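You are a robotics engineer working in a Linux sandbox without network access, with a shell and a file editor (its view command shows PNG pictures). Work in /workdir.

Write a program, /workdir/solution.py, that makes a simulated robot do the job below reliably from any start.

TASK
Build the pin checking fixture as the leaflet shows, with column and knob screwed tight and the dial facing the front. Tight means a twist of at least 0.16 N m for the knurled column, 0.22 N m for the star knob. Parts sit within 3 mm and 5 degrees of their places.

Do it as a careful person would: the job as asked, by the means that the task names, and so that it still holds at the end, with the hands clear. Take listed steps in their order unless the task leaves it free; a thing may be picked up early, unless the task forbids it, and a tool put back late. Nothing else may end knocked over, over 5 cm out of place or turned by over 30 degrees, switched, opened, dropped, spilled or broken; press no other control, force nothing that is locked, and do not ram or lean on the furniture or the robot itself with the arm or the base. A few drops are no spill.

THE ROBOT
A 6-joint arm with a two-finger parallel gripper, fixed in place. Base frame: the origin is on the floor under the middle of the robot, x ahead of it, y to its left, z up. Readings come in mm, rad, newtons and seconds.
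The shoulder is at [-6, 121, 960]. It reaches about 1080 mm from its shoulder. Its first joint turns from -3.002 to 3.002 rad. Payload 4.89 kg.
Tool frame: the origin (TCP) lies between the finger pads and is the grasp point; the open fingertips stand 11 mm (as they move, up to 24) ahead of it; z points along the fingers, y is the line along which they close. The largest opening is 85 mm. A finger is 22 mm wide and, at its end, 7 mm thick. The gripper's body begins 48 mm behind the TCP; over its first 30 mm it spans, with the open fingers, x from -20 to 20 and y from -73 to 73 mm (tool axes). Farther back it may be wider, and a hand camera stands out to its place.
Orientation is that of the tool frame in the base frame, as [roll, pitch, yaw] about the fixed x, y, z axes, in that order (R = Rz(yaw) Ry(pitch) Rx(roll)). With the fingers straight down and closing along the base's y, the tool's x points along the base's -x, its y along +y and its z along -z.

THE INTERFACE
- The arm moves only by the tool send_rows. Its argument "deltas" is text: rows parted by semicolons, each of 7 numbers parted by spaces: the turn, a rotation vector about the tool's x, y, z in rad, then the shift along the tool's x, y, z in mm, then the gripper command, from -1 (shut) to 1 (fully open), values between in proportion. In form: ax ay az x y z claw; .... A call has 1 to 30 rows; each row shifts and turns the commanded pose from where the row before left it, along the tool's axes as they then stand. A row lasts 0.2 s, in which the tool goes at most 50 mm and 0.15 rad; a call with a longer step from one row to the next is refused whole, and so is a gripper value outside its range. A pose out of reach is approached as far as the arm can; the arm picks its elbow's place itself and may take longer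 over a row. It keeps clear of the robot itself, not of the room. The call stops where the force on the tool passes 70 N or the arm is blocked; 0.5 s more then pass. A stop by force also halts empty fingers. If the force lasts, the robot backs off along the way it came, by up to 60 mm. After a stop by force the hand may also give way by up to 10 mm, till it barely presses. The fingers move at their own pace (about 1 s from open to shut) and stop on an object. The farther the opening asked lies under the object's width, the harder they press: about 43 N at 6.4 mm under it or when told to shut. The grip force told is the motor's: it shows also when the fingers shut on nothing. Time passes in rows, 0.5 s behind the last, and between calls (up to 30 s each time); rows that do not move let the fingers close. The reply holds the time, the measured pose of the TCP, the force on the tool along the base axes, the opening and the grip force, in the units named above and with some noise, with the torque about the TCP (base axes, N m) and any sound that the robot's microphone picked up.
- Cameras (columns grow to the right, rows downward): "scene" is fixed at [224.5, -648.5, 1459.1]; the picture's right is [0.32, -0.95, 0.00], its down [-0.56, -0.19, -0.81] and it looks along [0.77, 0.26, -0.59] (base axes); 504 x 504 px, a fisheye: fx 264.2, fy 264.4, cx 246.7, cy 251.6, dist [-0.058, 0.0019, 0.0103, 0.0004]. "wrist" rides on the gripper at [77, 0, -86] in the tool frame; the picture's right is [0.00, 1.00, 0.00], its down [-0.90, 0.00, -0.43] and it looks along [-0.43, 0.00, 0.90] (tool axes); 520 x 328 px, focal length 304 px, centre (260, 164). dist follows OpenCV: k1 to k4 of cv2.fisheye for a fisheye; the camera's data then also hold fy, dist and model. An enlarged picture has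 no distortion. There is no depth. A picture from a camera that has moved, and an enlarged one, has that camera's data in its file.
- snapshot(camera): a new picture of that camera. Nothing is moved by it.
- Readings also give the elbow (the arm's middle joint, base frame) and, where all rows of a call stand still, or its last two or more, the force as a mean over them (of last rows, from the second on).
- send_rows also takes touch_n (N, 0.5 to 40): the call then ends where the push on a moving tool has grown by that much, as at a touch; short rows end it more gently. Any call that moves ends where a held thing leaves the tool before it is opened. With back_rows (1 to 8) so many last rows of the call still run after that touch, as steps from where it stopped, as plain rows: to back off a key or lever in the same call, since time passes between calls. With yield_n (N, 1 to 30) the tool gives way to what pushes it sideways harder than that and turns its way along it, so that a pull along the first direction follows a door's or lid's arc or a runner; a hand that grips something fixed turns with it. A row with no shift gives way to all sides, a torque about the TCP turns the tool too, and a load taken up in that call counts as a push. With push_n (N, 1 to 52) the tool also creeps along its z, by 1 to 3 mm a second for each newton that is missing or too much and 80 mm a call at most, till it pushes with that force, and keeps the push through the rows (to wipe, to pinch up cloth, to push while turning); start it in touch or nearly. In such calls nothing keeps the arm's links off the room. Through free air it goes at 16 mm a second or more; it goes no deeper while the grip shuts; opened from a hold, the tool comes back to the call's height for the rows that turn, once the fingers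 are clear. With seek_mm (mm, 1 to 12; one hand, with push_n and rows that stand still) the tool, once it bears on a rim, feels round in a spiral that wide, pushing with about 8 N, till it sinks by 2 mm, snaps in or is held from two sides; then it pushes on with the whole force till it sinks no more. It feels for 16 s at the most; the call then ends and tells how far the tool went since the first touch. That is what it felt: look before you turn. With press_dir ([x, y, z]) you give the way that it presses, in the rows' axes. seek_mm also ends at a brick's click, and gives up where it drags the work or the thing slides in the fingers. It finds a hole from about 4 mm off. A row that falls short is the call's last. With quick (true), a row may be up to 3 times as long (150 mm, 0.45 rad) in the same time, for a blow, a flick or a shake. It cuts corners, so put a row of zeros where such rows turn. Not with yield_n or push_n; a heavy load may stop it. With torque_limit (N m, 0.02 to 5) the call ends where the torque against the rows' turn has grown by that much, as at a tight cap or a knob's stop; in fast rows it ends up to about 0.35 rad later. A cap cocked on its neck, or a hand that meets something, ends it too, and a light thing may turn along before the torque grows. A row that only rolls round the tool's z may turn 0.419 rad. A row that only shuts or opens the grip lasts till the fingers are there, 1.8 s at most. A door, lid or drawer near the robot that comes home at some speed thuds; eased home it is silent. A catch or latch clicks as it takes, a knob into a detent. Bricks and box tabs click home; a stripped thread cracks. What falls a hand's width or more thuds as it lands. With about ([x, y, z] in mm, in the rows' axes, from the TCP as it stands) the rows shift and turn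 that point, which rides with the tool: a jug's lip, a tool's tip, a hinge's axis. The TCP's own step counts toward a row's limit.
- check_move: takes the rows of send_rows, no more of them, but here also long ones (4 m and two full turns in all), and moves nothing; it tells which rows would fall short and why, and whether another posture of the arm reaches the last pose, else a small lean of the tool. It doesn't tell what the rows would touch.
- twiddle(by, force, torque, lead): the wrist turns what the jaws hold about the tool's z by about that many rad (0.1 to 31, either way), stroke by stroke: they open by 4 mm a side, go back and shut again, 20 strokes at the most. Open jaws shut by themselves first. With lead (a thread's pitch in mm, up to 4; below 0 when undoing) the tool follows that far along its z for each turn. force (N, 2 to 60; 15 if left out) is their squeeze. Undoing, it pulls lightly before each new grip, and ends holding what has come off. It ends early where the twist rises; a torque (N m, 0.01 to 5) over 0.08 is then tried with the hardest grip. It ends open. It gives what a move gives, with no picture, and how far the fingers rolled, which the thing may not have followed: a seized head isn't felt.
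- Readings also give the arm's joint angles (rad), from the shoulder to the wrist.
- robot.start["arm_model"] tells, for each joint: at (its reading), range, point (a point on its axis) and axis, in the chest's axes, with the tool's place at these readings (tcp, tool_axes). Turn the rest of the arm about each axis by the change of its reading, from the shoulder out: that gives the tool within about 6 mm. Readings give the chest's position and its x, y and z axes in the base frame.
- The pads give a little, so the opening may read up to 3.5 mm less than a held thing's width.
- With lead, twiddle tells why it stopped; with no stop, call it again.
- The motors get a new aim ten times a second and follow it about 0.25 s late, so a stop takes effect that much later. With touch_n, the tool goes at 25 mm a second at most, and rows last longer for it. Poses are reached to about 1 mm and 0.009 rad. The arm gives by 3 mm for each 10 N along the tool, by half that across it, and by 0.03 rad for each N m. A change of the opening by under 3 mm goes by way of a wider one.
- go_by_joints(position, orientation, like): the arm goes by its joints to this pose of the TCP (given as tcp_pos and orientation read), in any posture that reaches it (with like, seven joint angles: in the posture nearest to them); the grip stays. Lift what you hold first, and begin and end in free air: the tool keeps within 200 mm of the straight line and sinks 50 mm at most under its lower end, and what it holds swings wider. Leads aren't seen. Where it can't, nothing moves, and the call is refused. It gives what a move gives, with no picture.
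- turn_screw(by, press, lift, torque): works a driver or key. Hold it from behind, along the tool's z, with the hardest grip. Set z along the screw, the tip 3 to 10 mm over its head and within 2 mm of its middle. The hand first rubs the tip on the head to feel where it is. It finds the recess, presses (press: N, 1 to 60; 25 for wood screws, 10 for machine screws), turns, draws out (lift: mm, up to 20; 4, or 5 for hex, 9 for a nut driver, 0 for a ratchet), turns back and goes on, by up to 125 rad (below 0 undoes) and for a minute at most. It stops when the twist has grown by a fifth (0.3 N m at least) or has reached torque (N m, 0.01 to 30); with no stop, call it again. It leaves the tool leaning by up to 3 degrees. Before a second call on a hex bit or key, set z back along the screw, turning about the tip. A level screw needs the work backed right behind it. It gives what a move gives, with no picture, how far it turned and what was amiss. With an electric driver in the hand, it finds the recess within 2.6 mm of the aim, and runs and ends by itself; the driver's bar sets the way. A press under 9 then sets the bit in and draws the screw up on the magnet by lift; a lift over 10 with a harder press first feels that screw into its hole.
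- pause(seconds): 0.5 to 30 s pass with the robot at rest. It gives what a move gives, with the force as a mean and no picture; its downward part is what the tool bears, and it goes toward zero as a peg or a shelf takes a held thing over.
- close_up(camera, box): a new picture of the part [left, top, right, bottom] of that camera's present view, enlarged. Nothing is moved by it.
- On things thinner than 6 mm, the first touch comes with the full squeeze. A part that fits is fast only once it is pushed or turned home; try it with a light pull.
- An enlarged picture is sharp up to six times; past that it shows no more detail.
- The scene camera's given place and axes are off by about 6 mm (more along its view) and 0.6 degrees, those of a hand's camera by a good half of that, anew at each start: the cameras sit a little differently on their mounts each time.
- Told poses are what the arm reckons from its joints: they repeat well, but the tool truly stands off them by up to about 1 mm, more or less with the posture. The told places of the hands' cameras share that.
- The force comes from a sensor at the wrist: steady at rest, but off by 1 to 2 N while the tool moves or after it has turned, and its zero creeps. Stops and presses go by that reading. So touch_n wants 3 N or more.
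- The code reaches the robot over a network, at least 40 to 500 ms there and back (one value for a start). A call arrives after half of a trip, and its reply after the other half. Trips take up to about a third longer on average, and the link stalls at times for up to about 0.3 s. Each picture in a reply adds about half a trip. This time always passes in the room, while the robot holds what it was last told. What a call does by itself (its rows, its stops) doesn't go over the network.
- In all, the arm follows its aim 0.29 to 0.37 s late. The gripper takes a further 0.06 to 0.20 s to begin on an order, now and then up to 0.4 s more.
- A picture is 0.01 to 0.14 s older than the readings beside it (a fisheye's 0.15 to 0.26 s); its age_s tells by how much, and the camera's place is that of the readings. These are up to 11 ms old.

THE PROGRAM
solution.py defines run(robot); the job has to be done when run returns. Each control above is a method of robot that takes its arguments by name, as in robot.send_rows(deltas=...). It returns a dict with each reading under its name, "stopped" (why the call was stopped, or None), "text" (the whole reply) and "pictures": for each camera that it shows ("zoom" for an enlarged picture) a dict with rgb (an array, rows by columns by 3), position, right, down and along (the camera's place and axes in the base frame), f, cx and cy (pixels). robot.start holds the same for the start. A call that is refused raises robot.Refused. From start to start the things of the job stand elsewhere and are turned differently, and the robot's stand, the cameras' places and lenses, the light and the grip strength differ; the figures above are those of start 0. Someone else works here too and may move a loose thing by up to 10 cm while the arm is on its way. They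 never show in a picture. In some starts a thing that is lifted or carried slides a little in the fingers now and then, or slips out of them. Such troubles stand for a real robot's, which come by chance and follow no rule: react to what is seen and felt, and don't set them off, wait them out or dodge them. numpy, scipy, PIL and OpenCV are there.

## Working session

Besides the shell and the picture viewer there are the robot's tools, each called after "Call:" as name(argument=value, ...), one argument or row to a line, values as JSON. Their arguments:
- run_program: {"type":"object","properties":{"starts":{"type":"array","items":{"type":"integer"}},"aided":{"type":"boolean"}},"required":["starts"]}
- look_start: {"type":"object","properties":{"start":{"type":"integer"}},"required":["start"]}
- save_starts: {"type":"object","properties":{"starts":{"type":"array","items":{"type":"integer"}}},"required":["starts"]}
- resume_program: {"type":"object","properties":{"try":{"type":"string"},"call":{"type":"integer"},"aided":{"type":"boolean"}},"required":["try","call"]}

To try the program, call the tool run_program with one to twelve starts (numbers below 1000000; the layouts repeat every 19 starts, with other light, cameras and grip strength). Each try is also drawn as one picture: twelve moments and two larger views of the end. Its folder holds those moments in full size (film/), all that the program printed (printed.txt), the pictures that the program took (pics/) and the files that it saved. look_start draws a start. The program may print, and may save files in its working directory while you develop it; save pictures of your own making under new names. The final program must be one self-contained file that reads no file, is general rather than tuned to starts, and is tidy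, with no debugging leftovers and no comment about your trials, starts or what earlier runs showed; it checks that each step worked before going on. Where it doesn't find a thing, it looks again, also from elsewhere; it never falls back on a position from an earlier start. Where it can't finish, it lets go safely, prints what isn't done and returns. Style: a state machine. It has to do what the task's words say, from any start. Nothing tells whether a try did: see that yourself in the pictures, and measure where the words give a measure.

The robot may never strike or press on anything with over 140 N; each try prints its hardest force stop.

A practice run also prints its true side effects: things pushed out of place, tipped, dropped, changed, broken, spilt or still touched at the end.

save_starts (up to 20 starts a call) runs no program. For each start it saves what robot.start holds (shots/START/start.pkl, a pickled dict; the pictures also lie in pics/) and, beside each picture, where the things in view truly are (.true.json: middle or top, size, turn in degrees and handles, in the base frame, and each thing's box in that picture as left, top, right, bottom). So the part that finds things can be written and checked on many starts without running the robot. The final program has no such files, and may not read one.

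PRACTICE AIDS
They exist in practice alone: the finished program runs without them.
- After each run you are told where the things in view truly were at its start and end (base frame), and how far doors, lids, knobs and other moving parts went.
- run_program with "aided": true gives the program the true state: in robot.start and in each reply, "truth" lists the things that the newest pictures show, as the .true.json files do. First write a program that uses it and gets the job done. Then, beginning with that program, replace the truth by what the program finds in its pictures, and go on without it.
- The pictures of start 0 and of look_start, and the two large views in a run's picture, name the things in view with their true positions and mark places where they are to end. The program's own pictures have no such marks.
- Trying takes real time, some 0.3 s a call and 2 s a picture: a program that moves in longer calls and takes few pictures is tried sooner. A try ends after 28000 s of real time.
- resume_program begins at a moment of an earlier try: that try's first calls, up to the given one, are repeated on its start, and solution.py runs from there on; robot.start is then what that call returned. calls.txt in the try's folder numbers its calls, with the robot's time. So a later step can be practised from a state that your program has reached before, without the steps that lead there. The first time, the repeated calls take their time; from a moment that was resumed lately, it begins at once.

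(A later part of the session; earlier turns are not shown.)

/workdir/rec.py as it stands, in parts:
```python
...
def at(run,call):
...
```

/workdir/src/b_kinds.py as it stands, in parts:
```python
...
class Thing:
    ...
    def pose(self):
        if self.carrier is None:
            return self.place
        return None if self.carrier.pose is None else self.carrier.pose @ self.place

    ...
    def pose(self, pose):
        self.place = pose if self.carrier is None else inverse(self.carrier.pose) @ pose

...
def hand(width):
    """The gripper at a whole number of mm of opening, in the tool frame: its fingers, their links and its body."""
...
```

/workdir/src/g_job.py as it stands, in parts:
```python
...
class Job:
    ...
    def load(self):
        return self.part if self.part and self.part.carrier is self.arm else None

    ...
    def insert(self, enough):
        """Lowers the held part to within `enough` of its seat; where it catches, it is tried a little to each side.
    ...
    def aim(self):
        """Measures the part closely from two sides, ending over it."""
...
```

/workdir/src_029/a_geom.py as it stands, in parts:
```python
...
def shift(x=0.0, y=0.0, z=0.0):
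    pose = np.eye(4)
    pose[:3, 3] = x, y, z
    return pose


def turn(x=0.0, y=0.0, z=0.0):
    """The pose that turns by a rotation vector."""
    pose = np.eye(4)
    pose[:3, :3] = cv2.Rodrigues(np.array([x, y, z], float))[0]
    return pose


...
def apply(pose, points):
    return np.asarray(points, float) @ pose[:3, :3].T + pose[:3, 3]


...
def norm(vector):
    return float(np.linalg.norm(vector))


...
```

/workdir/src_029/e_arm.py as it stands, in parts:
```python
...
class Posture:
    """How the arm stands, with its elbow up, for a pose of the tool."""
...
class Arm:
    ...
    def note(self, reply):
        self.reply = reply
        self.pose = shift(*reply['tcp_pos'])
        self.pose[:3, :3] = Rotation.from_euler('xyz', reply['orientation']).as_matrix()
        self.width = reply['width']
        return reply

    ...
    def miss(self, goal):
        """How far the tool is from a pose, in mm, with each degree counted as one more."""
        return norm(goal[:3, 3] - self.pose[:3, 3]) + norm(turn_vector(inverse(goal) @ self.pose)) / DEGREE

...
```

Call:
run_program(
  starts=[88,89,91,92,93,94,95,98,99,103,104,109],
  aided=true,
)

```text
start 88: the program ran to its end; ended at 1222 s after 507 calls; force stops 0; side effects: none; picture: runs/033_start88/film.png
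truly, at the start (base frame, mm): fixture base middle [539.0, 235.0, 759.0], turned -17.0 degrees; vee block middle [420.0, 487.0, 753.0], turned -8.0 degrees; vee block middle [607.0, 490.0, 753.0], turned -161.0 degrees; reference pin middle [534.0, 500.0, 763.0], turned -28.0 degrees; end stop middle [669.0, 41.0, 764.0], turned 159.0 degrees; guide rod middle [622.0, -33.0, 788.0], turned -66.0 degrees; height sleeve middle [419.0, 321.0, 750.0], turned -179.0 degrees; gauge arm middle [523.0, -18.0, 747.0], turned -180.0 degrees; thick washer middle [557.0, 107.0, 744.0], turned 10.0 degrees; brass bush middle [711.0, 95.0, 751.0], turned 162.0 degrees; dial gauge middle [477.0, -170.0, 750.0], turned -93.0 degrees; knurled column middle [612.0, 389.0, 783.0], turned 104.0 degrees; star knob middle [795.0, 378.0, 752.0], turned 170.0 degrees; parts block middle [654.0, -106.0, 767.0], turned -66.0 degrees; leaflet middle [901.0, 127.0, 873.0], turned -90.0 degrees
truly, at the end (base frame, mm): fixture base middle [539.0, 235.0, 759.0], turned -17.0 degrees; vee block middle [544.0, 194.0, 771.0], turned 163.0 degrees; vee block middle [512.0, 204.0, 771.0], turned 163.0 degrees; reference pin middle [527.0, 199.0, 785.0], turned -107.0 degrees; end stop middle [497.0, 208.0, 776.0], turned -145.0 degrees; guide rod middle [554.0, 285.0, 790.0], turned 103.0 degrees; height sleeve middle [545.0, 254.0, 804.0], turned 163.0 degrees; gauge arm middle [541.0, 241.0, 821.0], turned -17.0 degrees; thick washer middle [545.0, 254.0, 833.0], turned 37.0 degrees; brass bush middle [528.0, 199.0, 826.0], turned 145.0 degrees; dial gauge middle [528.0, 199.0, 848.0], turned -17.0 degrees; knurled column middle [545.0, 254.0, 808.0], turned 86.0 degrees; star knob middle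 [545.0, 254.0, 850.0], turned -163.0 degrees; leaflet middle [901.0, 127.0, 873.0], turned -90.0 degrees; pin cradle middle [534.0, 500.0, 750.0], turned -118.0 degrees; parts block middle [654.0, -106.0, 767.0], turned -66.0 degrees

start 89: the program ran to its end; ended at 1468 s after 583 calls; force stops 0; side effects: none; picture: runs/033_start89/film.png
truly, at the start (base frame, mm): fixture base middle [484.0, 356.0, 759.0], turned 88.0 degrees; vee block middle [395.0, 546.0, 753.0], turned 172.0 degrees; vee block middle [560.0, 170.0, 753.0], turned -22.0 degrees; reference pin middle [458.0, 540.0, 763.0], turned 21.0 degrees; end stop middle [618.0, -202.0, 764.0], turned -102.0 degrees; guide rod middle [679.0, 52.0, 788.0], turned -86.0 degrees; height sleeve middle [680.0, 490.0, 750.0], turned -34.0 degrees; gauge arm middle [513.0, 9.0, 747.0], turned 30.0 degrees; thick washer middle [666.0, 325.0, 744.0], turned -56.0 degrees; brass bush middle [752.0, -85.0, 751.0], turned 7.0 degrees; dial gauge middle [645.0, 224.0, 750.0], turned -155.0 degrees; knurled column middle [765.0, 305.0, 783.0], turned -96.0 degrees; star knob middle [608.0, 509.0, 752.0], turned 96.0 degrees; parts block middle [685.0, -27.0, 767.0], turned -86.0 degrees; blue plug middle [625.0, -277.0, 747.0], turned -90.0 degrees; blue lead middle [486.0, -345.0, 743.0]
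truly, at the end (base frame, mm): fixture base middle [484.0, 356.0, 759.0], turned 88.0 degrees; vee block middle [521.0, 338.0, 771.0], turned 88.0 degrees; vee block middle [522.0, 372.0, 771.0], turned -92.0 degrees; reference pin middle [522.0, 355.0, 785.0], turned 178.0 degrees; end stop middle [521.0, 323.0, 776.0], turned -14.0 degrees; guide rod middle [432.0, 358.0, 790.0], turned 33.0 degrees; height sleeve middle [464.0, 357.0, 804.0], turned 65.0 degrees; gauge arm middle [477.0, 357.0, 821.0], turned 88.0 degrees; thick washer middle [464.0, 357.0, 833.0], turned 32.0 degrees; brass bush middle [522.0, 355.0, 826.0], turned 68.0 degrees; dial gauge middle [522.0, 355.0, 848.0], turned 88.0 degrees; knurled column middle [464.0, 357.0, 808.0], turned -3.0 degrees; star knob middle [464.0, 357.0, 850.0], turned 63.0 degrees; pin cradle middle [458.0, 540.0, 750.0], turned -69.0 degrees

start 91: the program ran to its end; ended at 1150 s after 495 calls; force stops 0; side effects: none; picture: runs/033_start91/film.png
truly, at the start (base frame, mm): fixture base middle [612.0, 266.0, 759.0], turned 82.0 degrees; vee block middle [611.0, 545.0, 753.0], turned 123.0 degrees; vee block middle [643.0, 399.0, 753.0], turned -28.0 degrees; reference pin middle [535.0, 582.0, 763.0], turned -8.0 degrees; end stop middle [554.0, 46.0, 764.0], turned 174.0 degrees; guide rod middle [660.0, 130.0, 788.0], turned -90.0 degrees; height sleeve middle [478.0, 414.0, 750.0], turned -120.0 degrees; gauge arm middle [463.0, 59.0, 747.0], turned -66.0 degrees; thick washer middle [449.0, 496.0, 744.0], turned -180.0 degrees; brass bush middle [615.0, 32.0, 751.0], turned -16.0 degrees; dial gauge middle [781.0, -72.0, 750.0], turned -84.0 degrees; knurled column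 middle [543.0, 511.0, 783.0], turned 96.0 degrees; star knob middle [613.0, 637.0, 752.0], turned 99.0 degrees; pin cradle middle [535.0, 582.0, 750.0], turned -98.0 degrees
truly, at the end (base frame, mm): fixture base middle [612.0, 266.0, 759.0], turned 82.0 degrees; vee block middle [652.0, 277.0, 771.0], turned 82.0 degrees; vee block middle [648.0, 244.0, 771.0], turned -98.0 degrees; reference pin middle [650.0, 261.0, 785.0], turned 172.0 degrees; end stop middle [645.0, 228.0, 776.0], turned -77.0 degrees; guide rod middle [560.0, 272.0, 790.0], turned 38.0 degrees; height sleeve middle [592.0, 268.0, 804.0], turned -65.0 degrees; gauge arm middle [606.0, 266.0, 821.0], turned 82.0 degrees; thick washer middle [592.0, 268.0, 833.0], turned 83.0 degrees; brass bush middle [650.0, 260.0, 826.0], turned 83.0 degrees; dial gauge middle [650.0, 260.0, 848.0], turned 82.0 degrees; knurled column middle [592.0, 268.0, 808.0], turned 177.0 degrees; star knob middle [592.0, 268.0, 850.0], turned 59.0 degrees; parts block middle [660.0, 50.0, 767.0], turned -90.0 degrees; leaflet middle [910.0, 349.0, 873.0], turned -100.0 degrees

start 92: the program ran to its end; ended at 1235 s after 483 calls; force stops 0; side effects: none; picture: runs/033_start92/film.png
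truly, at the start (base frame, mm): fixture base middle [638.0, 240.0, 759.0], turned -1.0 degrees; vee block middle [884.0, 189.0, 753.0], turned 177.0 degrees; vee block middle [625.0, 547.0, 753.0], turned -93.0 degrees; reference pin middle [711.0, 495.0, 763.0], turned 25.0 degrees; end stop middle [794.0, 302.0, 764.0], turned -75.0 degrees; guide rod middle [792.0, 75.0, 788.0], turned -95.0 degrees; height sleeve middle [605.0, 441.0, 750.0], turned -12.0 degrees; gauge arm middle [668.0, -105.0, 747.0], turned 108.0 degrees; thick washer middle [834.0, 615.0, 744.0], turned -131.0 degrees; brass bush middle [857.0, 105.0, 751.0], turned 98.0 degrees; dial gauge middle [775.0, 214.0, 750.0], turned 123.0 degrees; knurled column middle [791.0, 401.0, 783.0], turned 70.0 degrees; star knob middle [849.0, 495.0, 752.0], turned 81.0 degrees; parts block middle [785.0, -4.0, 767.0], turned -95.0 degrees; pin cradle middle [711.0, 495.0, 750.0], turned -65.0 degrees
truly, at the end (base frame, mm): fixture base middle [638.0, 240.0, 759.0], turned -1.0 degrees; vee block middle [621.0, 203.0, 771.0], turned -1.0 degrees; vee block middle [654.0, 202.0, 771.0], turned 179.0 degrees; reference pin middle [639.0, 202.0, 785.0], turned -91.0 degrees; end stop middle [605.0, 203.0, 776.0], turned -14.0 degrees; guide rod middle [639.0, 292.0, 790.0], turned 14.0 degrees; height sleeve middle [638.0, 260.0, 804.0], turned -13.0 degrees; gauge arm middle [638.0, 247.0, 821.0], turned -1.0 degrees; thick washer middle [638.0, 260.0, 833.0], turned -75.0 degrees; brass bush middle [637.0, 202.0, 826.0], turned 100.0 degrees; dial gauge middle [637.0, 203.0, 848.0], turned -1.0 degrees; knurled column middle [638.0, 260.0, 808.0], turned 67.0 degrees; star knob middle [638.0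, 260.0, 850.0], turned 156.0 degrees; parts block middle [785.0, -4.0, 767.0], turned -95.0 degrees; pin cradle middle [710.0, 495.0, 750.0], turned -65.0 degrees

start 93: the program ran to its end; ended at 1168 s after 473 calls; force stops 0; side effects: none; picture: runs/033_start93/film.png
truly, at the start (base frame, mm): fixture base middle [570.0, 344.0, 759.0], turned -101.0 degrees; vee block middle [644.0, 498.0, 753.0], turned -107.0 degrees; vee block middle [406.0, 492.0, 753.0], turned 97.0 degrees; reference pin middle [452.0, 580.0, 763.0], turned -15.0 degrees; guide rod middle [619.0, 155.0, 788.0], turned -78.0 degrees; height sleeve middle [347.0, 473.0, 750.0], turned -139.0 degrees; gauge arm middle [412.0, -27.0, 747.0], turned 38.0 degrees; thick washer middle [353.0, 628.0, 744.0], turned -107.0 degrees; brass bush middle [351.0, 210.0, 751.0], turned -74.0 degrees; dial gauge middle [467.0, 101.0, 750.0], turned 46.0 degrees; knurled column middle [544.0, 487.0, 783.0], turned 59.0 degrees; star knob middle [550.0, 554.0, 752.0], turned -51.0 degrees
truly, at the end (base frame, mm): fixture base middle [570.0, 344.0, 759.0], turned -101.0 degrees; vee block middle [529.0, 335.0, 771.0], turned -101.0 degrees; vee block middle [536.0, 368.0, 771.0], turned 79.0 degrees; reference pin middle [532.0, 351.0, 785.0], turned 169.0 degrees; end stop middle [539.0, 383.0, 776.0], turned -100.0 degrees; guide rod middle [621.0, 335.0, 790.0], turned -24.0 degrees; height sleeve middle [590.0, 340.0, 804.0], turned -163.0 degrees; gauge arm middle [577.0, 343.0, 821.0], turned -100.0 degrees; thick washer middle [590.0, 341.0, 833.0], turned -134.0 degrees; brass bush middle [533.0, 351.0, 826.0], turned 51.0 degrees; dial gauge middle [533.0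, 350.0, 848.0], turned -100.0 degrees; knurled column middle [590.0, 341.0, 808.0], turned -41.0 degrees; star knob middle [590.0, 341.0, 850.0], turned -68.0 degrees; leaflet middle [862.0, 268.0, 873.0], turned -103.0 degrees; parts block middle [636.0, 77.0, 767.0], turned -78.0 degrees; pin cradle middle [452.0, 580.0, 750.0], turned -105.0 degrees

start 94: the program ran to its end; ended at 1138 s after 462 calls; force stops 0; side effects: none; picture: runs/033_start94/film.png
truly, at the start (base frame, mm): fixture base middle [464.0, 191.0, 759.0], turned -106.0 degrees; vee block middle [616.0, 240.0, 753.0], turned -96.0 degrees; vee block middle [641.0, 550.0, 753.0], turned 16.0 degrees; reference pin middle [372.0, 575.0, 763.0], turned -13.0 degrees; end stop middle [677.0, 304.0, 764.0], turned -50.0 degrees; guide rod middle [642.0, 78.0, 788.0], turned -91.0 degrees; height sleeve middle [435.0, 655.0, 750.0], turned -58.0 degrees; gauge arm middle [467.0, 2.0, 747.0], turned 69.0 degrees; thick washer middle [686.0, 419.0, 744.0], turned 48.0 degrees; brass bush middle [453.0, 72.0, 751.0], turned -70.0 degrees; dial gauge middle [647.0, 158.0, 750.0], turned 75.0 degrees; knurled column middle [601.0, 420.0, 783.0], turned -21.0 degrees; star knob middle [479.0, 440.0, 752.0], turned -87.0 degrees; pin cradle middle [372.0, 575.0, 750.0], turned -103.0 degrees
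truly, at the end (base frame, mm): fixture base middle [464.0, 191.0, 759.0], turned -106.0 degrees; vee block middle [432.0, 218.0, 771.0], turned -106.0 degrees; vee block middle [423.0, 186.0, 771.0], turned -106.0 degrees; reference pin middle [427.0, 201.0, 785.0], turned -16.0 degrees; end stop middle [437.0, 233.0, 776.0], turned 128.0 degrees; guide rod middle [514.0, 176.0, 790.0], turned -123.0 degrees; height sleeve middle [483.0, 185.0, 804.0], turned 77.0 degrees; gauge arm middle [470.0, 189.0, 821.0], turned -106.0 degrees; thick washer middle [483.0, 185.0, 833.0], turned 2.0 degrees; brass bush middle [427.0, 201.0, 826.0], turned 65.0 degrees; dial gauge middle [428.0, 201.0, 848.0], turned -106.0 degrees; knurled column middle [483.0, 185.0, 808.0], turned -129.0 degrees; star knob middle [483.0, 185.0, 850.0], turned -130.0 degrees; parts block middle [640.0, -2.0, 767.0], turned -91.0 degrees

start 95: the program ran to its end; ended at 1165 s after 447 calls; force stops 0; side effects: none; picture: runs/033_start95/film.png
truly, at the start (base frame, mm): fixture base middle [707.0, 178.0, 759.0], turned -88.0 degrees; vee block middle [643.0, 294.0, 753.0], turned -108.0 degrees; end stop middle [673.0, 61.0, 764.0], turned -103.0 degrees; guide rod middle [716.0, 40.0, 788.0], turned -81.0 degrees; height sleeve middle [612.0, 345.0, 750.0], turned -26.0 degrees; gauge arm middle [506.0, -152.0, 747.0], turned 65.0 degrees; brass bush middle [808.0, -108.0, 751.0], turned 8.0 degrees; dial gauge middle [626.0, -115.0, 750.0], turned 160.0 degrees; knurled column middle [765.0, 332.0, 783.0], turned 46.0 degrees; star knob middle [661.0, 556.0, 752.0], turned 60.0 degrees; parts block middle [728.0, -39.0, 767.0], turned -81.0 degrees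; blue plug middle [675.0, -277.0, 747.0], turned -90.0 degrees; blue lead middle [536.0, -345.0, 743.0]
truly, at the end (base frame, mm): fixture base middle [707.0, 178.0, 759.0], turned -88.0 degrees; vee block middle [668.0, 194.0, 771.0], turned 92.0 degrees; vee block middle [669.0, 160.0, 771.0], turned -88.0 degrees; reference pin middle [669.0, 177.0, 785.0], turned -178.0 degrees; end stop middle [668.0, 210.0, 776.0], turned -158.0 degrees; guide rod middle [759.0, 180.0, 790.0], turned 3.0 degrees; height sleeve middle [727.0, 179.0, 804.0], turned -112.0 degrees; gauge arm middle [713.0, 178.0, 821.0], turned -88.0 degrees; thick washer middle [727.0, 179.0, 833.0], turned -175.0 degrees; brass bush middle [669.0, 177.0, 826.0], turned 63.0 degrees; dial gauge middle [668.0, 177.0, 848.0], turned -88.0 degrees; knurled column middle [727.0, 179.0, 808.0], turned -41.0 degrees; star knob middle [727.0, 179.0, 850.0], turned 66.0 degrees; parts block middle [728.0, -39.0, 767.0], turned -81.0 degrees; leaflet middle [965.0, 315.0, 873.0], turned -100.0 degrees

start 98: the program ran to its end; ended at 1484 s after 554 calls; force stops 0; side effects: none; picture: runs/033_start98/film.png
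truly, at the start (base frame, mm): fixture base middle [566.0, 21.0, 759.0], turned 30.0 degrees; vee block middle [702.0, 440.0, 753.0], turned 53.0 degrees; vee block middle [531.0, 463.0, 753.0], turned 93.0 degrees; end stop middle [754.0, 280.0, 764.0], turned 42.0 degrees; guide rod middle [723.0, 88.0, 788.0], turned -92.0 degrees; height sleeve middle [652.0, 388.0, 750.0], turned -34.0 degrees; gauge arm middle [884.0, -51.0, 747.0], turned -171.0 degrees; brass bush middle [449.0, 157.0, 751.0], turned 152.0 degrees; dial gauge middle [629.0, 280.0, 750.0], turned 33.0 degrees; knurled column middle [663.0, 494.0, 783.0], turned 32.0 degrees; star knob middle [660.0, 576.0, 752.0], turned -54.0 degrees; pin cradle middle [517.0, 554.0, 750.0], turned -117.0 degrees
truly, at the end (base frame, mm): fixture base middle [566.0, 22.0, 759.0], turned 30.0 degrees; vee block middle [570.0, -20.0, 771.0], turned 30.0 degrees; vee block middle [600.0, -3.0, 771.0], turned 30.0 degrees; reference pin middle [586.0, -11.0, 785.0], turned -60.0 degrees; end stop middle [557.0, -27.0, 776.0], turned 68.0 degrees; guide rod middle [540.0, 66.0, 790.0], turned -57.0 degrees; height sleeve middle [556.0, 39.0, 804.0], turned 28.0 degrees; gauge arm middle [563.0, 27.0, 821.0], turned 31.0 degrees; thick washer middle [556.0, 39.0, 833.0], turned 7.0 degrees; brass bush middle [586.0, -11.0, 826.0], turned -179.0 degrees; dial gauge middle [704.0, 220.0, 750.0], turned 35.0 degrees; knurled column middle [556.0, 39.0, 808.0], turned 64.0 degrees; star knob middle [556.0, 39.0, 850.0], turned 66.0 degrees; leaflet middle [933.0, 259.0, 873.0], turned -97.0 degrees; pin cradle middle [517.0, 554.0, 750.0], turned -117.0 degrees; parts block middle [721.0, 8.0, 767.0], turned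 -91.0 degrees

start 99: the program ran to its end; ended at 1076 s after 456 calls; force stops 0; side effects: none; picture: runs/033_start99/film.png
truly, at the start (base frame, mm): fixture base middle [481.0, 290.0, 759.0], turned 56.0 degrees; vee block middle [525.0, 526.0, 753.0], turned -36.0 degrees; vee block middle [480.0, 468.0, 753.0], turned -71.0 degrees; reference pin middle [502.0, 603.0, 763.0], turned -19.0 degrees; guide rod middle [550.0, 28.0, 788.0], turned -87.0 degrees; height sleeve middle [663.0, 240.0, 750.0], turned -117.0 degrees; gauge arm middle [647.0, 149.0, 747.0], turned 146.0 degrees; thick washer middle [700.0, 520.0, 744.0], turned -125.0 degrees; dial gauge middle [713.0, -11.0, 750.0], turned 1.0 degrees; knurled column middle [553.0, 474.0, 783.0], turned 99.0 degrees; star knob middle [726.0, 440.0, 752.0], turned 52.0 degrees; pin cradle middle [502.0, 603.0, 750.0], turned -109.0 degrees
truly, at the end (base frame, mm): fixture base middle [481.0, 290.0, 759.0], turned 57.0 degrees; vee block middle [521.0, 284.0, 771.0], turned -123.0 degrees; vee block middle [503.0, 255.0, 771.0], turned -123.0 degrees; reference pin middle [513.0, 270.0, 785.0], turned 147.0 degrees; end stop middle [494.0, 242.0, 776.0], turned -9.0 degrees; guide rod middle [437.0, 319.0, 790.0], turned 52.0 degrees; gauge arm middle [475.0, 294.0, 821.0], turned 57.0 degrees; thick washer middle [464.0, 302.0, 833.0], turned 173.0 degrees; brass bush middle [513.0, 270.0, 826.0], turned -63.0 degrees; dial gauge middle [513.0, 271.0, 848.0], turned 57.0 degrees; star knob middle [464.0, 301.0, 850.0], turned 153.0 degrees; pin cradle middle [502.0, 603.0, 750.0], turned -109.0 degrees; parts block middle [554.0, -52.0, 767.0], turned -87.0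 degrees

start 103: the program ran to its end; ended at 1199 s after 469 calls; force stops 0; side effects: none; picture: runs/033_start103/film.png
truly, at the start (base frame, mm): fixture base middle [454.0, 459.0, 759.0], turned 24.0 degrees; vee block middle [423.0, 280.0, 753.0], turned -111.0 degrees; end stop middle [338.0, 124.0, 764.0], turned 119.0 degrees; guide rod middle [464.0, 75.0, 788.0], turned -72.0 degrees; height sleeve middle [394.0, 695.0, 750.0], turned -95.0 degrees; gauge arm middle [638.0, 111.0, 747.0], turned 7.0 degrees; dial gauge middle [523.0, 252.0, 750.0], turned 134.0 degrees; knurled column middle [587.0, 396.0, 783.0], turned 115.0 degrees
truly, at the end (base frame, mm): fixture base middle [454.0, 459.0, 759.0], turned 24.0 degrees; vee block middle [485.0, 431.0, 771.0], turned -156.0 degrees; vee block middle [454.0, 417.0, 771.0], turned -156.0 degrees; reference pin middle [470.0, 424.0, 785.0], turned -66.0 degrees; end stop middle [440.0, 411.0, 776.0], turned 127.0 degrees; guide rod middle [433.0, 506.0, 790.0], turned 53.0 degrees; height sleeve middle [446.0, 477.0, 804.0], turned -71.0 degrees; gauge arm middle [451.0, 465.0, 821.0], turned 24.0 degrees; thick washer middle [446.0, 477.0, 833.0], turned -19.0 degrees; brass bush middle [469.0, 424.0, 826.0], turned -172.0 degrees; dial gauge middle [469.0, 424.0, 848.0], turned 24.0 degrees; knurled column middle [446.0, 477.0, 808.0], turned 141.0 degrees; star knob middle [446.0, 477.0, 850.0], turned -121.0 degrees; pin cradle middle [402.0, 611.0, 750.0], turned -79.0 degrees; leaflet middle [871.0, 372.0, 873.0], turned -98.0 degrees

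start 104: the program ran to its end; ended at 1487 s after 538 calls; force stops 0; side effects: none; picture: runs/033_start104/film.png
truly, at the start (base frame, mm): fixture base middle [544.0, 210.0, 759.0], turned -90.0 degrees; vee block middle [556.0, 566.0, 753.0], turned -5.0 degrees; vee block middle [586.0, 368.0, 753.0], turned -143.0 degrees; reference pin middle [426.0, 495.0, 763.0], turned -21.0 degrees; end stop middle [323.0, 72.0, 764.0], turned 158.0 degrees; guide rod middle [625.0, 12.0, 788.0], turned -92.0 degrees; height sleeve middle [665.0, 321.0, 750.0], turned 24.0 degrees; gauge arm middle [375.0, 150.0, 747.0], turned 111.0 degrees; thick washer middle [631.0, 90.0, 744.0], turned -61.0 degrees; brass bush middle [690.0, -4.0, 751.0], turned -164.0 degrees; dial gauge middle [477.0, 19.0, 750.0], turned -155.0 degrees; knurled column middle [701.0, 373.0, 783.0], turned 116.0 degrees; star knob middle [681.0, 506.0, 752.0], turned -46.0 degrees; parts block middle [622.0, -68.0, 767.0], turned -92.0 degrees; leaflet middle [879.0, 190.0, 873.0], turned -83.0 degrees
truly, at the end (base frame, mm): fixture base middle [544.0, 210.0, 759.0], turned -90.0 degrees; vee block middle [506.0, 227.0, 771.0], turned -90.0 degrees; vee block middle [506.0, 193.0, 771.0], turned 90.0 degrees; reference pin middle [506.0, 210.0, 785.0], turned 0.0 degrees; end stop middle [506.0, 243.0, 776.0], turned -106.0 degrees; guide rod middle [596.0, 210.0, 790.0], turned -30.0 degrees; height sleeve middle [564.0, 210.0, 804.0], turned -48.0 degrees; gauge arm middle [551.0, 210.0, 821.0], turned -90.0 degrees; thick washer middle [564.0, 210.0, 833.0], turned 38.0 degrees; brass bush middle [506.0, 210.0, 826.0], turned -120.0 degrees; dial gauge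 middle [506.0, 210.0, 848.0], turned -89.0 degrees; knurled column middle [564.0, 210.0, 808.0], turned 29.0 degrees; star knob middle [564.0, 210.0, 850.0], turned -57.0 degrees; leaflet middle [879.0, 190.0, 873.0], turned -83.0 degrees; parts block middle [622.0, -68.0, 767.0], turned -92.0 degrees; pin cradle middle [426.0, 495.0, 750.0], turned -111.0 degrees

start 109: the program ran to its end; ended at 1993 s after 1052 calls; force stops 0; side effects: none; picture: runs/033_start109/film.png
truly, at the start (base frame, mm): fixture base middle [597.0, 211.0, 759.0], turned 112.0 degrees; vee block middle [583.0, 72.0, 753.0], turned 125.0 degrees; vee block middle [780.0, 276.0, 753.0], turned 36.0 degrees; reference pin middle [655.0, 502.0, 763.0], turned -36.0 degrees; end stop middle [543.0, -23.0, 764.0], turned -98.0 degrees; guide rod middle [810.0, 57.0, 788.0], turned -82.0 degrees; height sleeve middle [881.0, 240.0, 750.0], turned -87.0 degrees; gauge arm middle [698.0, 16.0, 747.0], turned -21.0 degrees; thick washer middle [860.0, 371.0, 744.0], turned -124.0 degrees; brass bush middle [695.0, -29.0, 765.0], turned 145.0 degrees; dial gauge middle [817.0, -210.0, 750.0], turned 117.0 degrees; knurled column middle [661.0, 341.0, 783.0], turned -72.0 degrees; star knob middle [729.0, 390.0, 752.0], turned 67.0 degrees; pin cradle middle [655.0, 502.0, 750.0], turned -126.0 degrees
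truly, at the end (base frame, mm): fixture base middle [597.0, 210.0, 759.0], turned 112.0 degrees; vee block middle [626.0, 240.0, 771.0], turned 112.0 degrees; vee block middle [638.0, 209.0, 771.0], turned 112.0 degrees; reference pin middle [632.0, 225.0, 785.0], turned -158.0 degrees; end stop middle [644.0, 194.0, 776.0], turned -59.0 degrees; guide rod middle [549.0, 191.0, 790.0], turned 38.0 degrees; gauge arm middle [591.0, 208.0, 821.0], turned 111.0 degrees; thick washer middle [579.0, 203.0, 833.0], turned -131.0 degrees; dial gauge middle [817.0, -210.0, 750.0], turned 117.0 degrees; knurled column middle [578.0, 203.0, 808.0], turned 41.0 degrees; star knob middle [578.0, 203.0, 853.0], turned 31.0 degrees; pin cradle middle [655.0, 502.0, 750.0], turned -126.0 degrees
```

```bash
cd /workdir; python ev.py $(ls runs | grep ^033); for r in runs/033*; do echo "== $r $(grep -v -E "^(>>|   )" $r/trace.txt | grep -v -E "is built|twisted with 0.[23]" | cut -c1-110 | uniq -c | head -12 | tr -s ' ' | tr '\n' '|') $(grep WRONG $r/trace.txt)"; done
```

```text
033_start103 ok    | The fixture is built.
033_start104 ok    | The fixture is built.
033_start109 FAIL knob d3.4 t0 y0 BAD; bush d142.0 t180 y0 BAD; gauge d482.1 t90 y5 BAD | Not done: star knob, brass bush, dial gauge
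033_start88 ok    | The fixture is built.
033_start89 ok    | The fixture is built.
033_start91 ok    | The fixture is built.
033_start92 ok    | The fixture is built.
033_start93 ok    | The fixture is built.
033_start94 ok    | The fixture is built.
033_start95 ok    | The fixture is built.
033_start98 FAIL gauge d277.8 t90 y5 BAD | Not done: dial gauge
033_start99 ok    | The fixture is built.
== runs/033_start103  1 knurled column: twisted with 0.40 N m| 1 thick washer, seat: it has slipped out of the fingers| 
== runs/033_start104  1 left vee block, carry: the arm did not get there (stopped in row 8: the held thing left the tool; the commande| 1 thick washer, lift: it has slipped out of the fingers| 
== runs/033_start109  1 gauge arm: it sits 2.2 mm and 4.9 degrees off its place| 1 star knob, grip: the fingers shut to 0 mm, not to 36 mm| 1 star knob: twisted with 0.00 N m| 1 star knob: twisted with 0.03 N m| 1 star knob: twisted with 0.01 N m| 1 star knob: twisted with 0.02 N m| 2 star knob: twisted with 0.01 N m| 1 star knob: twisted with 0.02 N m| 1 star knob: twisted with 0.00 N m| 1 star knob: twisted with 0.01 N m| 1 star knob: twisted with 0.00 N m| 2 star knob: twisted with 0.01 N m| 
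== runs/033_start88     WRONG thick washer [800.13 388.32 744.5 ] [557.0, 107.0, 744.0]
== runs/033_start89  3 left vee block, examine: it is not where it was seen| 1 right vee block, carry: it has slipped out of the fingers| 1 height sleeve, grip: the fingers shut to 0 mm, not to 24 mm|    WRONG left vee block [ 723.28 -442.94  753.  ] [560.0, 170.0, 753.0]
   WRONG right vee block [559.64 169.16 753.  ] [395.0, 546.0, 753.0]
== runs/033_start91  
== runs/033_start92  
== runs/033_start93  
== runs/033_start94  
== runs/033_start95  1 knurled column: twisted with 0.49 N m| 
== runs/033_start98  12 dial gauge, aim: the arm did not get there (it fell short)| 1 dial gauge, grip: the hand met something on the way in (None)| 5 dial gauge, aim: the arm did not get there (it fell short)| 1 dial gauge, grip: the hand met something on the way in (None)| 1 Not done: dial gauge| 
== runs/033_start99  1 knurled column: twisted with 0.42 N m| 
```

```bash
cd /workdir; f() { awk "/$2/{p=1} p" runs/$1/trace.txt | head -$3 | cut -c1-170; }; f 033_start98 ">> locate dial" 60 | grep -v ">> choose"; echo; f 033_start109 ">> carry star" 60
```

```text
>> locate dial gauge call 424 t=1125
>> prepare dial gauge call 426 t=1130
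   plan dial gauge FIT w 56 open 72 lean pick 60 tips [ -0.   -1.5 -10.4] goal [  0. -38. 129.   0.   0.   0.]
>> aim dial gauge call 426 t=1130
   aim s=0.50 seen=1.00 [ 0.04 -0.48 -0.29 -0.    0.   -0.67]
>> examine dial gauge call 430 t=1139
   examine 0.95 [704. 220. 750.] tilt 90 TRUE d=0.4 tilt 90
>> prepare dial gauge call 437 t=1159
   plan dial gauge FIT w 56 open 72 lean pick 60 tips [ -0.   -1.5 -10.4] goal [  0. -38. 129.   0.   0.   0.]
>> aim dial gauge call 437 t=1159
dial gauge, aim: the arm did not get there (it fell short)
>> recover dial gauge call 440 t=1171
>> prepare dial gauge call 443 t=1177
   plan dial gauge FIT w 56 open 72 lean pick 60 tips [ -0.   -1.5 -10.4] goal [  0. -38. 129.   0.   0.   0.]
>> aim dial gauge call 443 t=1177
dial gauge, aim: the arm did not get there (it fell short)
>> recover dial gauge call 446 t=1188
>> prepare dial gauge call 449 t=1194
   plan dial gauge FIT w 56 open 72 lean pick 60 tips [ -0.   -1.5 -10.4] goal [  0. -38. 129.   0.   0.   0.]
>> aim dial gauge call 449 t=1194
dial gauge, aim: the arm did not get there (it fell short)
>> recover dial gauge call 452 t=1205
>> prepare dial gauge call 454 t=1207
   plan dial gauge FIT w 56 open 72 lean pick 60 tips [ -0.   -1.5 -10.4] goal [  0. -38. 129.   0.   0.   0.]
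>> aim dial gauge call 454 t=1207
dial gauge, aim: the arm did not get there (it fell short)
>> recover dial gauge call 457 t=1218
>> prepare dial gauge call 460 t=1224
   plan dial gauge FIT w 56 open 72 lean pick 60 tips [ -0.   -1.5 -10.4] goal [  0. -38. 129.   0.   0.   0.]
>> aim dial gauge call 460 t=1224
dial gauge, aim: the arm did not get there (it fell short)
>> recover dial gauge call 463 t=1235
>> prepare dial gauge call 466 t=1241
   plan dial gauge FIT w 56 open 72 lean pick 60 tips [ -0.   -1.5 -10.4] goal [  0. -38. 129.   0.   0.   0.]
>> aim dial gauge call 466 t=1241
dial gauge, aim: the arm did not get there (it fell short)
>> recover dial gauge call 469 t=1252
>> prepare dial gauge call 472 t=1259
   plan dial gauge FIT w 56 open 72 lean pick 60 tips [ -0.   -1.5 -10.4] goal [  0. -38. 129.   0.   0.   0.]
>> aim dial gauge call 472 t=1259
dial gauge, aim: the arm did not get there (it fell short)
>> recover dial gauge call 475 t=1270
>> prepare dial gauge call 478 t=1276
   plan dial gauge FIT w 56 open 72 lean pick 60 tips [ -0.   -1.5 -10.4] goal [  0. -38. 129.   0.   0.   0.]
>> aim dial gauge call 478 t=1276
dial gauge, aim: the arm did not get there (it fell short)
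>> recover dial gauge call 481 t=1287
>> prepare dial gauge call 484 t=1293
   plan dial gauge FIT w 56 open 72 lean pick 60 tips [ -0.   -1.5 -10.4] goal [  0. -38. 129.   0.   0.   0.]
>> aim dial gauge call 484 t=1293
dial gauge, aim: the arm did not get there (it fell short)

>> carry star knob call 382 t=776
   base s=0.86 seen=0.92 [596.51 210.7  740.19 112.22]
   load s=0.37 seen=0.64 [-0.07  0.06 -0.01 -0.01 -0.    0.07]
   load s=0.80 seen=0.68 [-0.81  0.51  9.3  -0.12 -2.84  0.18] diff 6.6
   base s=0.87 seen=0.91 [596.57 210.54 740.18 112.22]
>> screw star knob call 387 t=782
   hover off [-0.24  0.05 15.54  0.06 -0.19  0.09] F [-1.1 -0.3 -1. ] w 34.0  
   touch off [-0.24  0.05  7.94  0.13 -0.35  0.1 ] F [-0.3  0.1  0.3] w 34.0 stopped in row 11: touch 
   twiddle off [  0.82   0.3   15.74  -2.     1.19 100.63] F [10.55 -7.9   6.25] w 50.8  
   twiddle off [ -3.88   6.3   19.64  -1.12  -3.53 -79.59] F [-2.19  5.46  7.04] w 0.0 the grip shut on nothing 
>> tighten star knob call 392 t=890
   twist -0.02
   twist -0.0
   twist -0.03
   twist -0.03
   twist -0.02
   twist -0.01
   twist -0.0
   twist -0.01
   twist -0.02
   twist -0.03
   twist -0.01
   twist -0.03
   twist -0.01
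   twist -0.02
   twist -0.01
   twist -0.02
   twist -0.0
   twist -0.02
   twist -0.02
   twist -0.02
   twist -0.02
   twist 0.01
   twist -0.02
   twist 0.01
   twist -0.01
   twist -0.02
   twist -0.01
   twist -0.02
   twist -0.01
   twist -0.02
star knob: twisted with 0.00 N m
>> screw star knob call 424 t=940
   twiddle off [  -4.18    6.6    20.04    2.5    -4.47 -172.65] F [ 7.19 -6.22  4.76] w 0.0 the jaws are shut, and hold nothing 
>> tighten star knob call 425 t=942
   twist 0.03
   twist 0.02
   twist 0.0
   twist 0.02
   twist 0.02
   twist 0.03
   twist 0.01
   twist 0.03
   twist 0.0
   twist 0.01
   twist 0.04
   twist 0.02
   twist 0.03
   twist 0.03
   twist 0.0
```

```bash
cd /workdir; export OMP_NUM_THREADS=1; cat > /tmp/q.py <<'EOF'
import sys; sys.path.insert(0,'/workdir')
from rec import *
L=pickle.load(open('/workdir/runs/033_start98/log.pkl','rb'))
job,views,truth=at('033_start98',437)
for c in range(427,447):
    n,kw,r=L[c]
    if n!='send_rows': continue
    start=job.arm.pose; job.arm.note(r); p=Posture(job.arm.pose); aim=start
    for row in kw['deltas'].split(';'):
        v=[float(x) for x in row.split()]; aim=aim@shift(*v[3:6])@turn(*v[:3])
    q=Posture(aim)
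    print(c,len(kw['deltas'].split(';')),'miss %.0f'%job.arm.miss(aim),job.arm.pose[:3,3].round(),'aim: span %.0f sh %.2f swing %.2f roll %.2f slack %.0f'%(q.span,q.shoulder_angle,q.swing,q.roll,q.slack),np.array(r['joint angles']),[l for l in r['text'].split('\n') if ':' not in l or l.split(':')[0] not in r][:2], r['stopped'])
print(L[0][2]['arm_model'] if 'arm_model' in L[0][2] else L[0][2].keys())
EOF
python /tmp/q.py | cut -c1-900
```

```text
427 4 miss 343 [606. 263. 887.] aim: span 519 sh 0.09 swing -0.28 roll -0.40 slack 214 [ 0.23  0.41  0.    1.77  2.18  1.58 -0.35] [] None
429 24 miss 1 [577. 359. 800.] aim: span 557 sh 0.82 swing 0.72 roll -1.30 slack 249 [ 0.72  0.82  0.    1.65  2.24  2.6  -1.31] [] None
431 30 miss 1 [622. 321. 877.] aim: span 556 sh 0.51 swing 0.37 roll 1.34 slack 244 [0.37 0.51 0.   1.64 2.18 1.73 1.34] [] None
432 6 miss 1 [631. 313. 894.] aim: span 565 sh 0.49 swing 0.29 roll 1.94 slack 237 [0.29 0.49 0.   1.61 2.1  1.57 1.94] [] None
434 18 miss 1 [600. 265. 893.] aim: span 517 sh 0.39 swing 0.23 roll -0.23 slack 218 [ 0.23  0.39  0.    1.77  2.17  1.58 -0.22] [] None
436 18 miss 1 [657. 263. 894.] aim: span 566 sh 0.49 swing 0.21 roll -2.35 slack 240 [ 0.21  0.49  0.    1.61  2.1   1.57 -2.35] [] None
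438 16 miss 1 [680. 202. 887.] aim: span 564 sh 0.50 swing 0.11 roll -0.50 slack 242 [ 0.11  0.5   0.    1.62  2.12  1.57 -0.5 ] [] None
440 23 miss 106 [651. 297. 905.] aim: span 553 sh 0.87 swing 0.58 roll -1.63 slack 253 [ 0.58  0.68  0.    1.65  2.37  2.61 -1.63] [] None
441 3 miss 0 [651. 297. 905.] aim: span 555 sh 0.68 swing 0.58 roll -1.63 slack 251 [ 0.58  0.68  0.    1.65  2.37  2.61 -1.63] [] None
442 13 miss 1 [622. 340. 935.] aim: span 574 sh 0.63 swing 0.66 roll -1.47 slack 232 [ 0.66  0.63  0.    1.59  2.13  2.61 -1.47] [] None
443 1 miss 0 [622. 339. 935.] aim: span 573 sh 0.63 swing 0.66 roll -1.47 slack 233 [ 0.66  0.63  0.    1.59  2.13  2.61 -1.48] [] None
444 21 miss 1 [680. 202. 887.] aim: span 564 sh 0.50 swing 0.11 roll -0.50 slack 242 [ 0.11  0.5   0.    1.62  2.13  1.57 -0.5 ] [] None
446 23 miss 121 [651. 297. 921.] aim: span 553 sh 0.87 swing 0.58 roll -1.63 slack 253 [ 0.58  0.65  0.    1.64  2.34  2.61 -1.62] [] None
{'at': [0.75835, -0.21677, 0.0, 1.98601, 1.76941, 1.57062, 0.75835], 'range': [[-2.96706, 2.96706], [-1.65806, 1.95477], [0.0, 0.0], [0.03491, 2.86234], [-1.15192, 4.76475], [-2.96706, 2.96706], [-3.05433, 3.05433]], 'point': [[60.0, 0.0, 0.0], [-34.9, 100.2, 0.0], [-34.9, 100.2, 0.0], [-11.2, -57.8, 415.0], [267.8, 206.5, 337.8], [180.5, 298.7, 337.8], [253.1, 367.5, 237.8]], 'axis': [[0.0, 0.0, 1.0], [-0.6877, 0.726, 0.0], [0.0, 0.0, 0.0], [-0.6877, 0.726, 0.0], [0.6877, -0.726, 0.0], [-0.726, -0.6877, -0.0003], [0.0001, 0.0003, -1.0]], 'slides': [False, False, False, False, False, False, False], 'tcp': [253.1, 367.5, 95.8], 'tool_axes': [[-1.0, 0.0001, -0.0001], [0.0001, 1.0, 0.0003], [0.0001, 0.0003, -1.0]]}
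```

```bash
cd /workdir; export OMP_NUM_THREADS=1; cat > /tmp/q.py <<'EOF'
import sys; sys.path.insert(0,'/workdir')
from rec import *
C=hand(85)[2].points; out=[]
def seg(P,a,b):
    t=np.clip((P-a)@(b-a)/norm(b-a)**2,0,1); return np.linalg.norm(P-a-t[:,None]*(b-a),axis=1)
for d in sorted(glob.glob('/workdir/runs/02[789]*')+glob.glob('/workdir/runs/03[23]*')):
    L=pickle.load(open(d+'/log.pkl','rb')); pose=None
    for c,(n,kw,r) in enumerate(L):
        if 'tcp_pos' not in r: continue
        start=pose; pose=shift(*r['tcp_pos']); pose[:3,:3]=Rotation.from_euler('xyz',r['orientation']).as_matrix()
        j=r['joint angles']
        if n!='send_rows' or (abs(j[5]-1.57)<.5 and j[4]<2.8): continue
        aim=start
        for row in kw['deltas'].split(';'):
            v=[float(x) for x in row.split()]; aim=aim@shift(*v[3:6])@turn(*v[:3])
        p=Posture(pose); l=p.links; D=seg(apply(pose,C),l[3],l[-1])
        out.append((D.min(),d[-12:],c,round(norm(aim[:3,3]-pose[:3,3])) if not r['stopped'] else -1,np.array(j[4:]),C[D.argmin()].round()))
out.sort(key=lambda o:o[0]); seen=set()
for o in out:
    k=(o[1],round(o[0]/4))
    if k not in seen and (len(seen)<16 or o[3]>6): seen.add(k); print('%.0f'%o[0],*o[1:])
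EOF
python /tmp/q.py | head -40
```

```text
32 /028_start39 589 0 [ 1.87  2.5  -0.86] [ 102.   14. -116.]
32 /029_start58 588 0 [ 1.88  2.5  -0.87] [ 102.   14. -116.]
33 /029_start60 678 1 [ 1.78  2.51 -0.9 ] [ 102.   14. -116.]
33 /029_start59 646 1 [ 2.    2.52 -0.92] [ 102.   14. -116.]
33 /032_start78 433 0 [ 2.    2.52 -0.92] [ 102.   14. -116.]
33 /032_start77 414 0 [ 1.88  2.49 -0.87] [ 102.   14. -116.]
33 /028_start44 632 0 [ 1.72  2.52 -0.92] [ 102.   14. -116.]
33 /028_start40 567 0 [ 2.01  2.52 -0.93] [ 102.   14. -116.]
33 /032_start80 438 1 [ 1.82  2.5  -0.9 ] [ 102.   14. -116.]
34 /032_start82 444 0 [ 1.7   2.53 -0.95] [ 102.   14. -116.]
34 /032_start83 451 1 [ 2.17  2.51 -0.94] [ 102.   14. -116.]
34 /029_start59 642 0 [ 1.76  2.47 -0.81] [ 102.   14. -116.]
34 /028_start39 590 0 [ 2.07  2.53 -0.96] [ 102.   14. -116.]
34 /028_start44 593 0 [ 1.71  2.53 -0.96] [ 102.   14. -116.]
34 /032_start78 431 0 [ 1.75  2.47 -0.81] [ 102.   14. -116.]
34 /028_start40 563 1 [ 1.77  2.47 -0.82] [ 102.   14. -116.]
89 /033_start98 535 73 [ 2.43  2.62 -1.61] [  64.   14. -116.]
90 /033_start98 475 56 [ 2.47  2.61 -1.62] [  64.   14. -116.]
94 /033_start98 513 48 [ 2.68  2.62 -1.69] [ 15.  37. -78.]
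```

```bash
cd /workdir; export OMP_NUM_THREADS=1; cat > /tmp/q.py <<'EOF'
import sys; sys.path.insert(0,'/workdir')
from rec import *
L=pickle.load(open('/workdir/runs/033_start98/log.pkl','rb'))
job,views,truth=at('033_start98',437)
print(L[440][2]['text']); job.arm.note(L[438][2]); aim=job.arm.pose
for row in L[440][1]['deltas'].split(';'):
    v=[float(x) for x in row.split()]; aim=aim@shift(*v[3:6])@turn(*v[:3]); q=Posture(aim)
    print(aim[:3,3].round(),'%.2f %.2f %.2f'%(q.swing,q.shoulder_angle,q.roll),aim[:3,2],'wrist',q.wrist.round(),'knuckle',q.knuckle.round())
for c in range(440,555):
    n,kw,r=L[c]
    if n=='send_rows' and r['joint angles'][5]>2.55 and kw['deltas'].count(';')>5: print(c,r['tcp_pos'],r['joint angles'],kw['deltas'].count(';')+1,'%.1f'%(r['time']-[l[2]['time'] for l in L[:c] if 'time' in l[2]][-1]))
EOF
python /tmp/q.py | cut -c1-200 | head -75
```

```text
time: 1170.8
tcp_pos: [651.0, 297.0, 905.0]
orientation: [3.138, -1.04, -0.96]
wrist_force: [1.5, -0.2, -2.0]
wrist_torque: [-0.17, 0.1, -0.1]
width: 85.1
finger_force: 0.3
joint angles: [0.579, 0.677, 0.0, 1.649, 2.374, 2.611, -1.628]
elbow: [279.0, 151.0, 1291.0]
out of reach, approached as far as the arm can: row 20 (row 20: the arm would meet the robot's body; short by 33.0 mm and 0.0 rad)
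joints allow a turn about the tool's z of: [2.094, 0.0]
chest position: [-0.0, -0.0, 960.2]
chest axes: [[1.0, 0.0, 0.0], [0.0, 1.0, 0.0], [0.0, 0.0, 1.0]]
[680. 202. 916.] 0.11 0.46 -0.50 [ 0.  0. -1.] wrist [ 680.  201. 1158.] knuckle [ 580.  190. 1158.]
[680. 202. 945.] 0.11 0.43 -0.50 [ 0.  0. -1.] wrist [ 680.  201. 1187.] knuckle [ 580.  190. 1187.]
[678. 209. 945.] 0.14 0.43 -0.58 [ 0.03 -0.05 -1.  ] wrist [ 671.  221. 1187.] knuckle [ 572.  207. 1184.]
[677. 215. 945.] 0.17 0.44 -0.66 [ 0.06 -0.11 -0.99] wrist [ 663.  242. 1185.] knuckle [ 564.  224. 1181.]
[675. 222. 945.] 0.21 0.44 -0.74 [ 0.09 -0.16 -0.98] wrist [ 654.  261. 1183.] knuckle [ 556.  241. 1177.]
[673. 229. 945.] 0.24 0.44 -0.82 [ 0.12 -0.22 -0.97] wrist [ 644.  281. 1180.] knuckle [ 547.  258. 1173.]
[671. 236. 945.] 0.27 0.45 -0.90 [ 0.15 -0.27 -0.95] wrist [ 635.  301. 1175.] knuckle [ 539.  274. 1168.]
[669. 243. 945.] 0.31 0.46 -0.98 [ 0.19 -0.32 -0.93] wrist [ 624.  320. 1170.] knuckle [ 529.  290. 1161.]
[667. 249. 945.] 0.34 0.47 -1.06 [ 0.22 -0.37 -0.9 ] wrist [ 614.  340. 1163.] knuckle [ 520.  306. 1154.]
[665. 256. 945.] 0.38 0.48 -1.14 [ 0.26 -0.42 -0.87] wrist [ 603.  359. 1155.] knuckle [ 511.  322. 1146.]
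[663. 263. 945.] 0.41 0.49 -1.22 [ 0.29 -0.47 -0.83] wrist [ 592.  377. 1146.] knuckle [ 501.  338. 1137.]
[660. 270. 945.] 0.44 0.51 -1.30 [ 0.33 -0.52 -0.79] wrist [ 580.  396. 1135.] knuckle [ 490.  353. 1126.]
[658. 276. 945.] 0.48 0.53 -1.38 [ 0.37 -0.57 -0.73] wrist [ 569.  414. 1123.] knuckle [ 480.  369. 1114.]
[656. 283. 945.] 0.51 0.55 -1.46 [ 0.41 -0.62 -0.67] wrist [ 556.  433. 1107.] knuckle [ 470.  384. 1099.]
[654. 286. 945.] 0.53 0.57 -1.50 [ 0.43 -0.64 -0.63] wrist [ 550.  442. 1098.] knuckle [ 464.  392. 1091.]
[653. 290. 945.] 0.55 0.58 -1.54 [ 0.45 -0.67 -0.59] wrist [ 544.  451. 1089.] knuckle [ 459.  399. 1082.]
[652. 293. 945.] 0.56 0.60 -1.58 [ 0.47 -0.69 -0.55] wrist [ 538.  460. 1078.] knuckle [ 453.  407. 1072.]
[651. 296. 945.] 0.58 0.62 -1.63 [ 0.49 -0.71 -0.5 ] wrist [ 531.  469. 1066.] knuckle [ 447.  414. 1061.]
[651. 296. 909.] 0.58 0.67 -1.63 [ 0.49 -0.71 -0.5 ] wrist [ 531.  468. 1030.] knuckle [ 448.  414. 1025.]
[651. 296. 872.] 0.58 0.73 -1.63 [ 0.49 -0.71 -0.5 ] wrist [531. 469. 994.] knuckle [447. 414. 989.]
[651. 296. 836.] 0.58 0.80 -1.63 [ 0.49 -0.71 -0.5 ] wrist [531. 469. 957.] knuckle [448. 414. 952.]
[651. 296. 800.] 0.58 0.87 -1.63 [ 0.49 -0.71 -0.5 ] wrist [531. 469. 921.] knuckle [448. 414. 916.]
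[651. 296. 800.] 0.58 0.87 -1.63 [ 0.49 -0.71 -0.5 ] wrist [531. 469. 921.] knuckle [448. 414. 916.]
440 [651.0, 297.0, 905.0] [0.579, 0.677, 0.0, 1.649, 2.374, 2.611, -1.628] 23 5.5
442 [622.0, 339.5, 935.3] [0.656, 0.632, 0.0, 1.588, 2.133, 2.609, -1.473] 13 3.6
446 [650.8, 296.8, 920.7] [0.579, 0.651, 0.0, 1.644, 2.342, 2.613, -1.616] 23 5.4
448 [620.7, 339.7, 950.5] [0.658, 0.609, 0.0, 1.58, 2.1, 2.609, -1.461] 14 3.8
452 [650.8, 296.1, 943.8] [0.578, 0.616, 0.0, 1.63, 2.286, 2.613, -1.618] 23 5.4
457 [650.5, 296.3, 871.6] [0.579, 0.733, 0.0, 1.66, 2.438, 2.615, -1.613] 23 5.7
459 [620.0, 339.7, 901.8] [0.66, 0.679, 0.0, 1.611, 2.197, 2.611, -1.456] 14 3.8
463 [651.1, 295.6, 893.7] [0.578, 0.695, 0.0, 1.656, 2.398, 2.611, -1.621] 23 5.6
465 [622.3, 339.2, 923.7] [0.656, 0.648, 0.0, 1.595, 2.157, 2.609, -1.466] 13 3.6
469 [650.9, 296.7, 883.2] [0.579, 0.712, 0.0, 1.656, 2.416, 2.613, -1.62] 23 5.5
471 [621.4, 339.5, 913.2] [0.658, 0.663, 0.0, 1.6, 2.176, 2.609, -1.464] 13 3.6
475 [650.7, 296.7, 855.7] [0.578, 0.759, 0.0, 1.663, 2.473, 2.609, -1.623] 23 5.8
477 [620.9, 338.9, 885.8] [0.656, 0.703, 0.0, 1.618, 2.239, 2.608, -1.468] 13 3.6
481 [651.3, 296.8, 910.4] [0.579, 0.668, 0.0, 1.646, 2.361, 2.611, -1.618] 23 5.5
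483 [622.0, 339.9, 939.8] [0.658, 0.628, 0.0, 1.58, 2.11, 2.615, -1.459] 13 3.5
487 [651.1, 296.4, 942.5] [0.578, 0.62, 0.0, 1.628, 2.286, 2.613, -1.616] 23 5.3
492 [650.3, 296.0, 908.6] [0.578, 0.67, 0.0, 1.651, 2.365, 2.611, -1.618] 23 5.6
494 [621.1, 339.0, 938.1] [0.658, 0.625, 0.0, 1.588, 2.124, 2.609, -1.463] 13 3.6
498 [650.3, 296.9, 925.0] [0.579, 0.646, 0.0, 1.644, 2.335, 2.615, -1.616] 23 5.3
500 [620.8, 339.5, 955.1] [0.658, 0.602, 0.0, 1.578, 2.093, 2.613, -1.459] 14 3.8
504 [650.3, 296.7, 940.7] [0.579, 0.621, 0.0, 1.634, 2.297, 2.615, -1.62] 23 5.3
509 [651.4, 297.7, 799.7] [0.579, 0.864, 0.0, 1.655, 2.571, 2.609, -1.62] 23 6.2
513 [664.6, 276.0, 785.5] [0.541, 0.902, 0.0, 1.663, 2.677, 2.615, -1.693] 19 4.7
515 [635.1, 318.9, 815.4] [0.621, 0.831, 0.0, 1.644, 2.449, 2.618, -1.534] 14 3.7
519 [650.6, 296.3, 934.5] [0.578, 0.63, 0.0, 1.639, 2.318, 2.611, -1.623] 23 5.3
524 [651.2, 296.3, 935.7] [0.579, 0.63, 0.0, 1.634, 2.307, 2.618, -1.618] 24 5.5
529 [650.7, 297.0, 899.5] [0.579, 0.688, 0.0, 1.651, 2.382, 2.615, -1.62] 23 5.5
531 [620.7, 339.5, 929.5] [0.66, 0.639, 0.0, 1.593, 2.142, 2.613, -1.463] 14 3.8
535 [651.1, 297.3, 873.0] [0.579, 0.731, 0.0, 1.656, 2.433, 2.615, -1.611] 23 5.7
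537 [620.9, 340.2, 903.1] [0.66, 0.679, 0.0, 1.606, 2.192, 2.611, -1.454] 14 3.7
541 [650.8, 297.2, 941.2] [0.579, 0.621, 0.0, 1.63, 2.293, 2.613, -1.618] 23 5.3
546 [651.0, 298.0, 800.0] [0.581, 0.866, 0.0, 1.651, 2.552, 2.615, -1.607] 23 6.2
550 [662.1, 279.2, 787.3] [0.548, 0.895, 0.0, 1.66, 2.649, 2.613, -1.674] 19 4.8
552 [633.4, 321.7, 817.4] [0.627, 0.827, 0.0, 1.635, 2.412, 2.62, -1.517] 13 3.6
554 [632.1, 321.7, 1040.1] [0.628, 0.499, 0.0, 1.511, 1.96, 2.62, -1.515] 8 2.6
```

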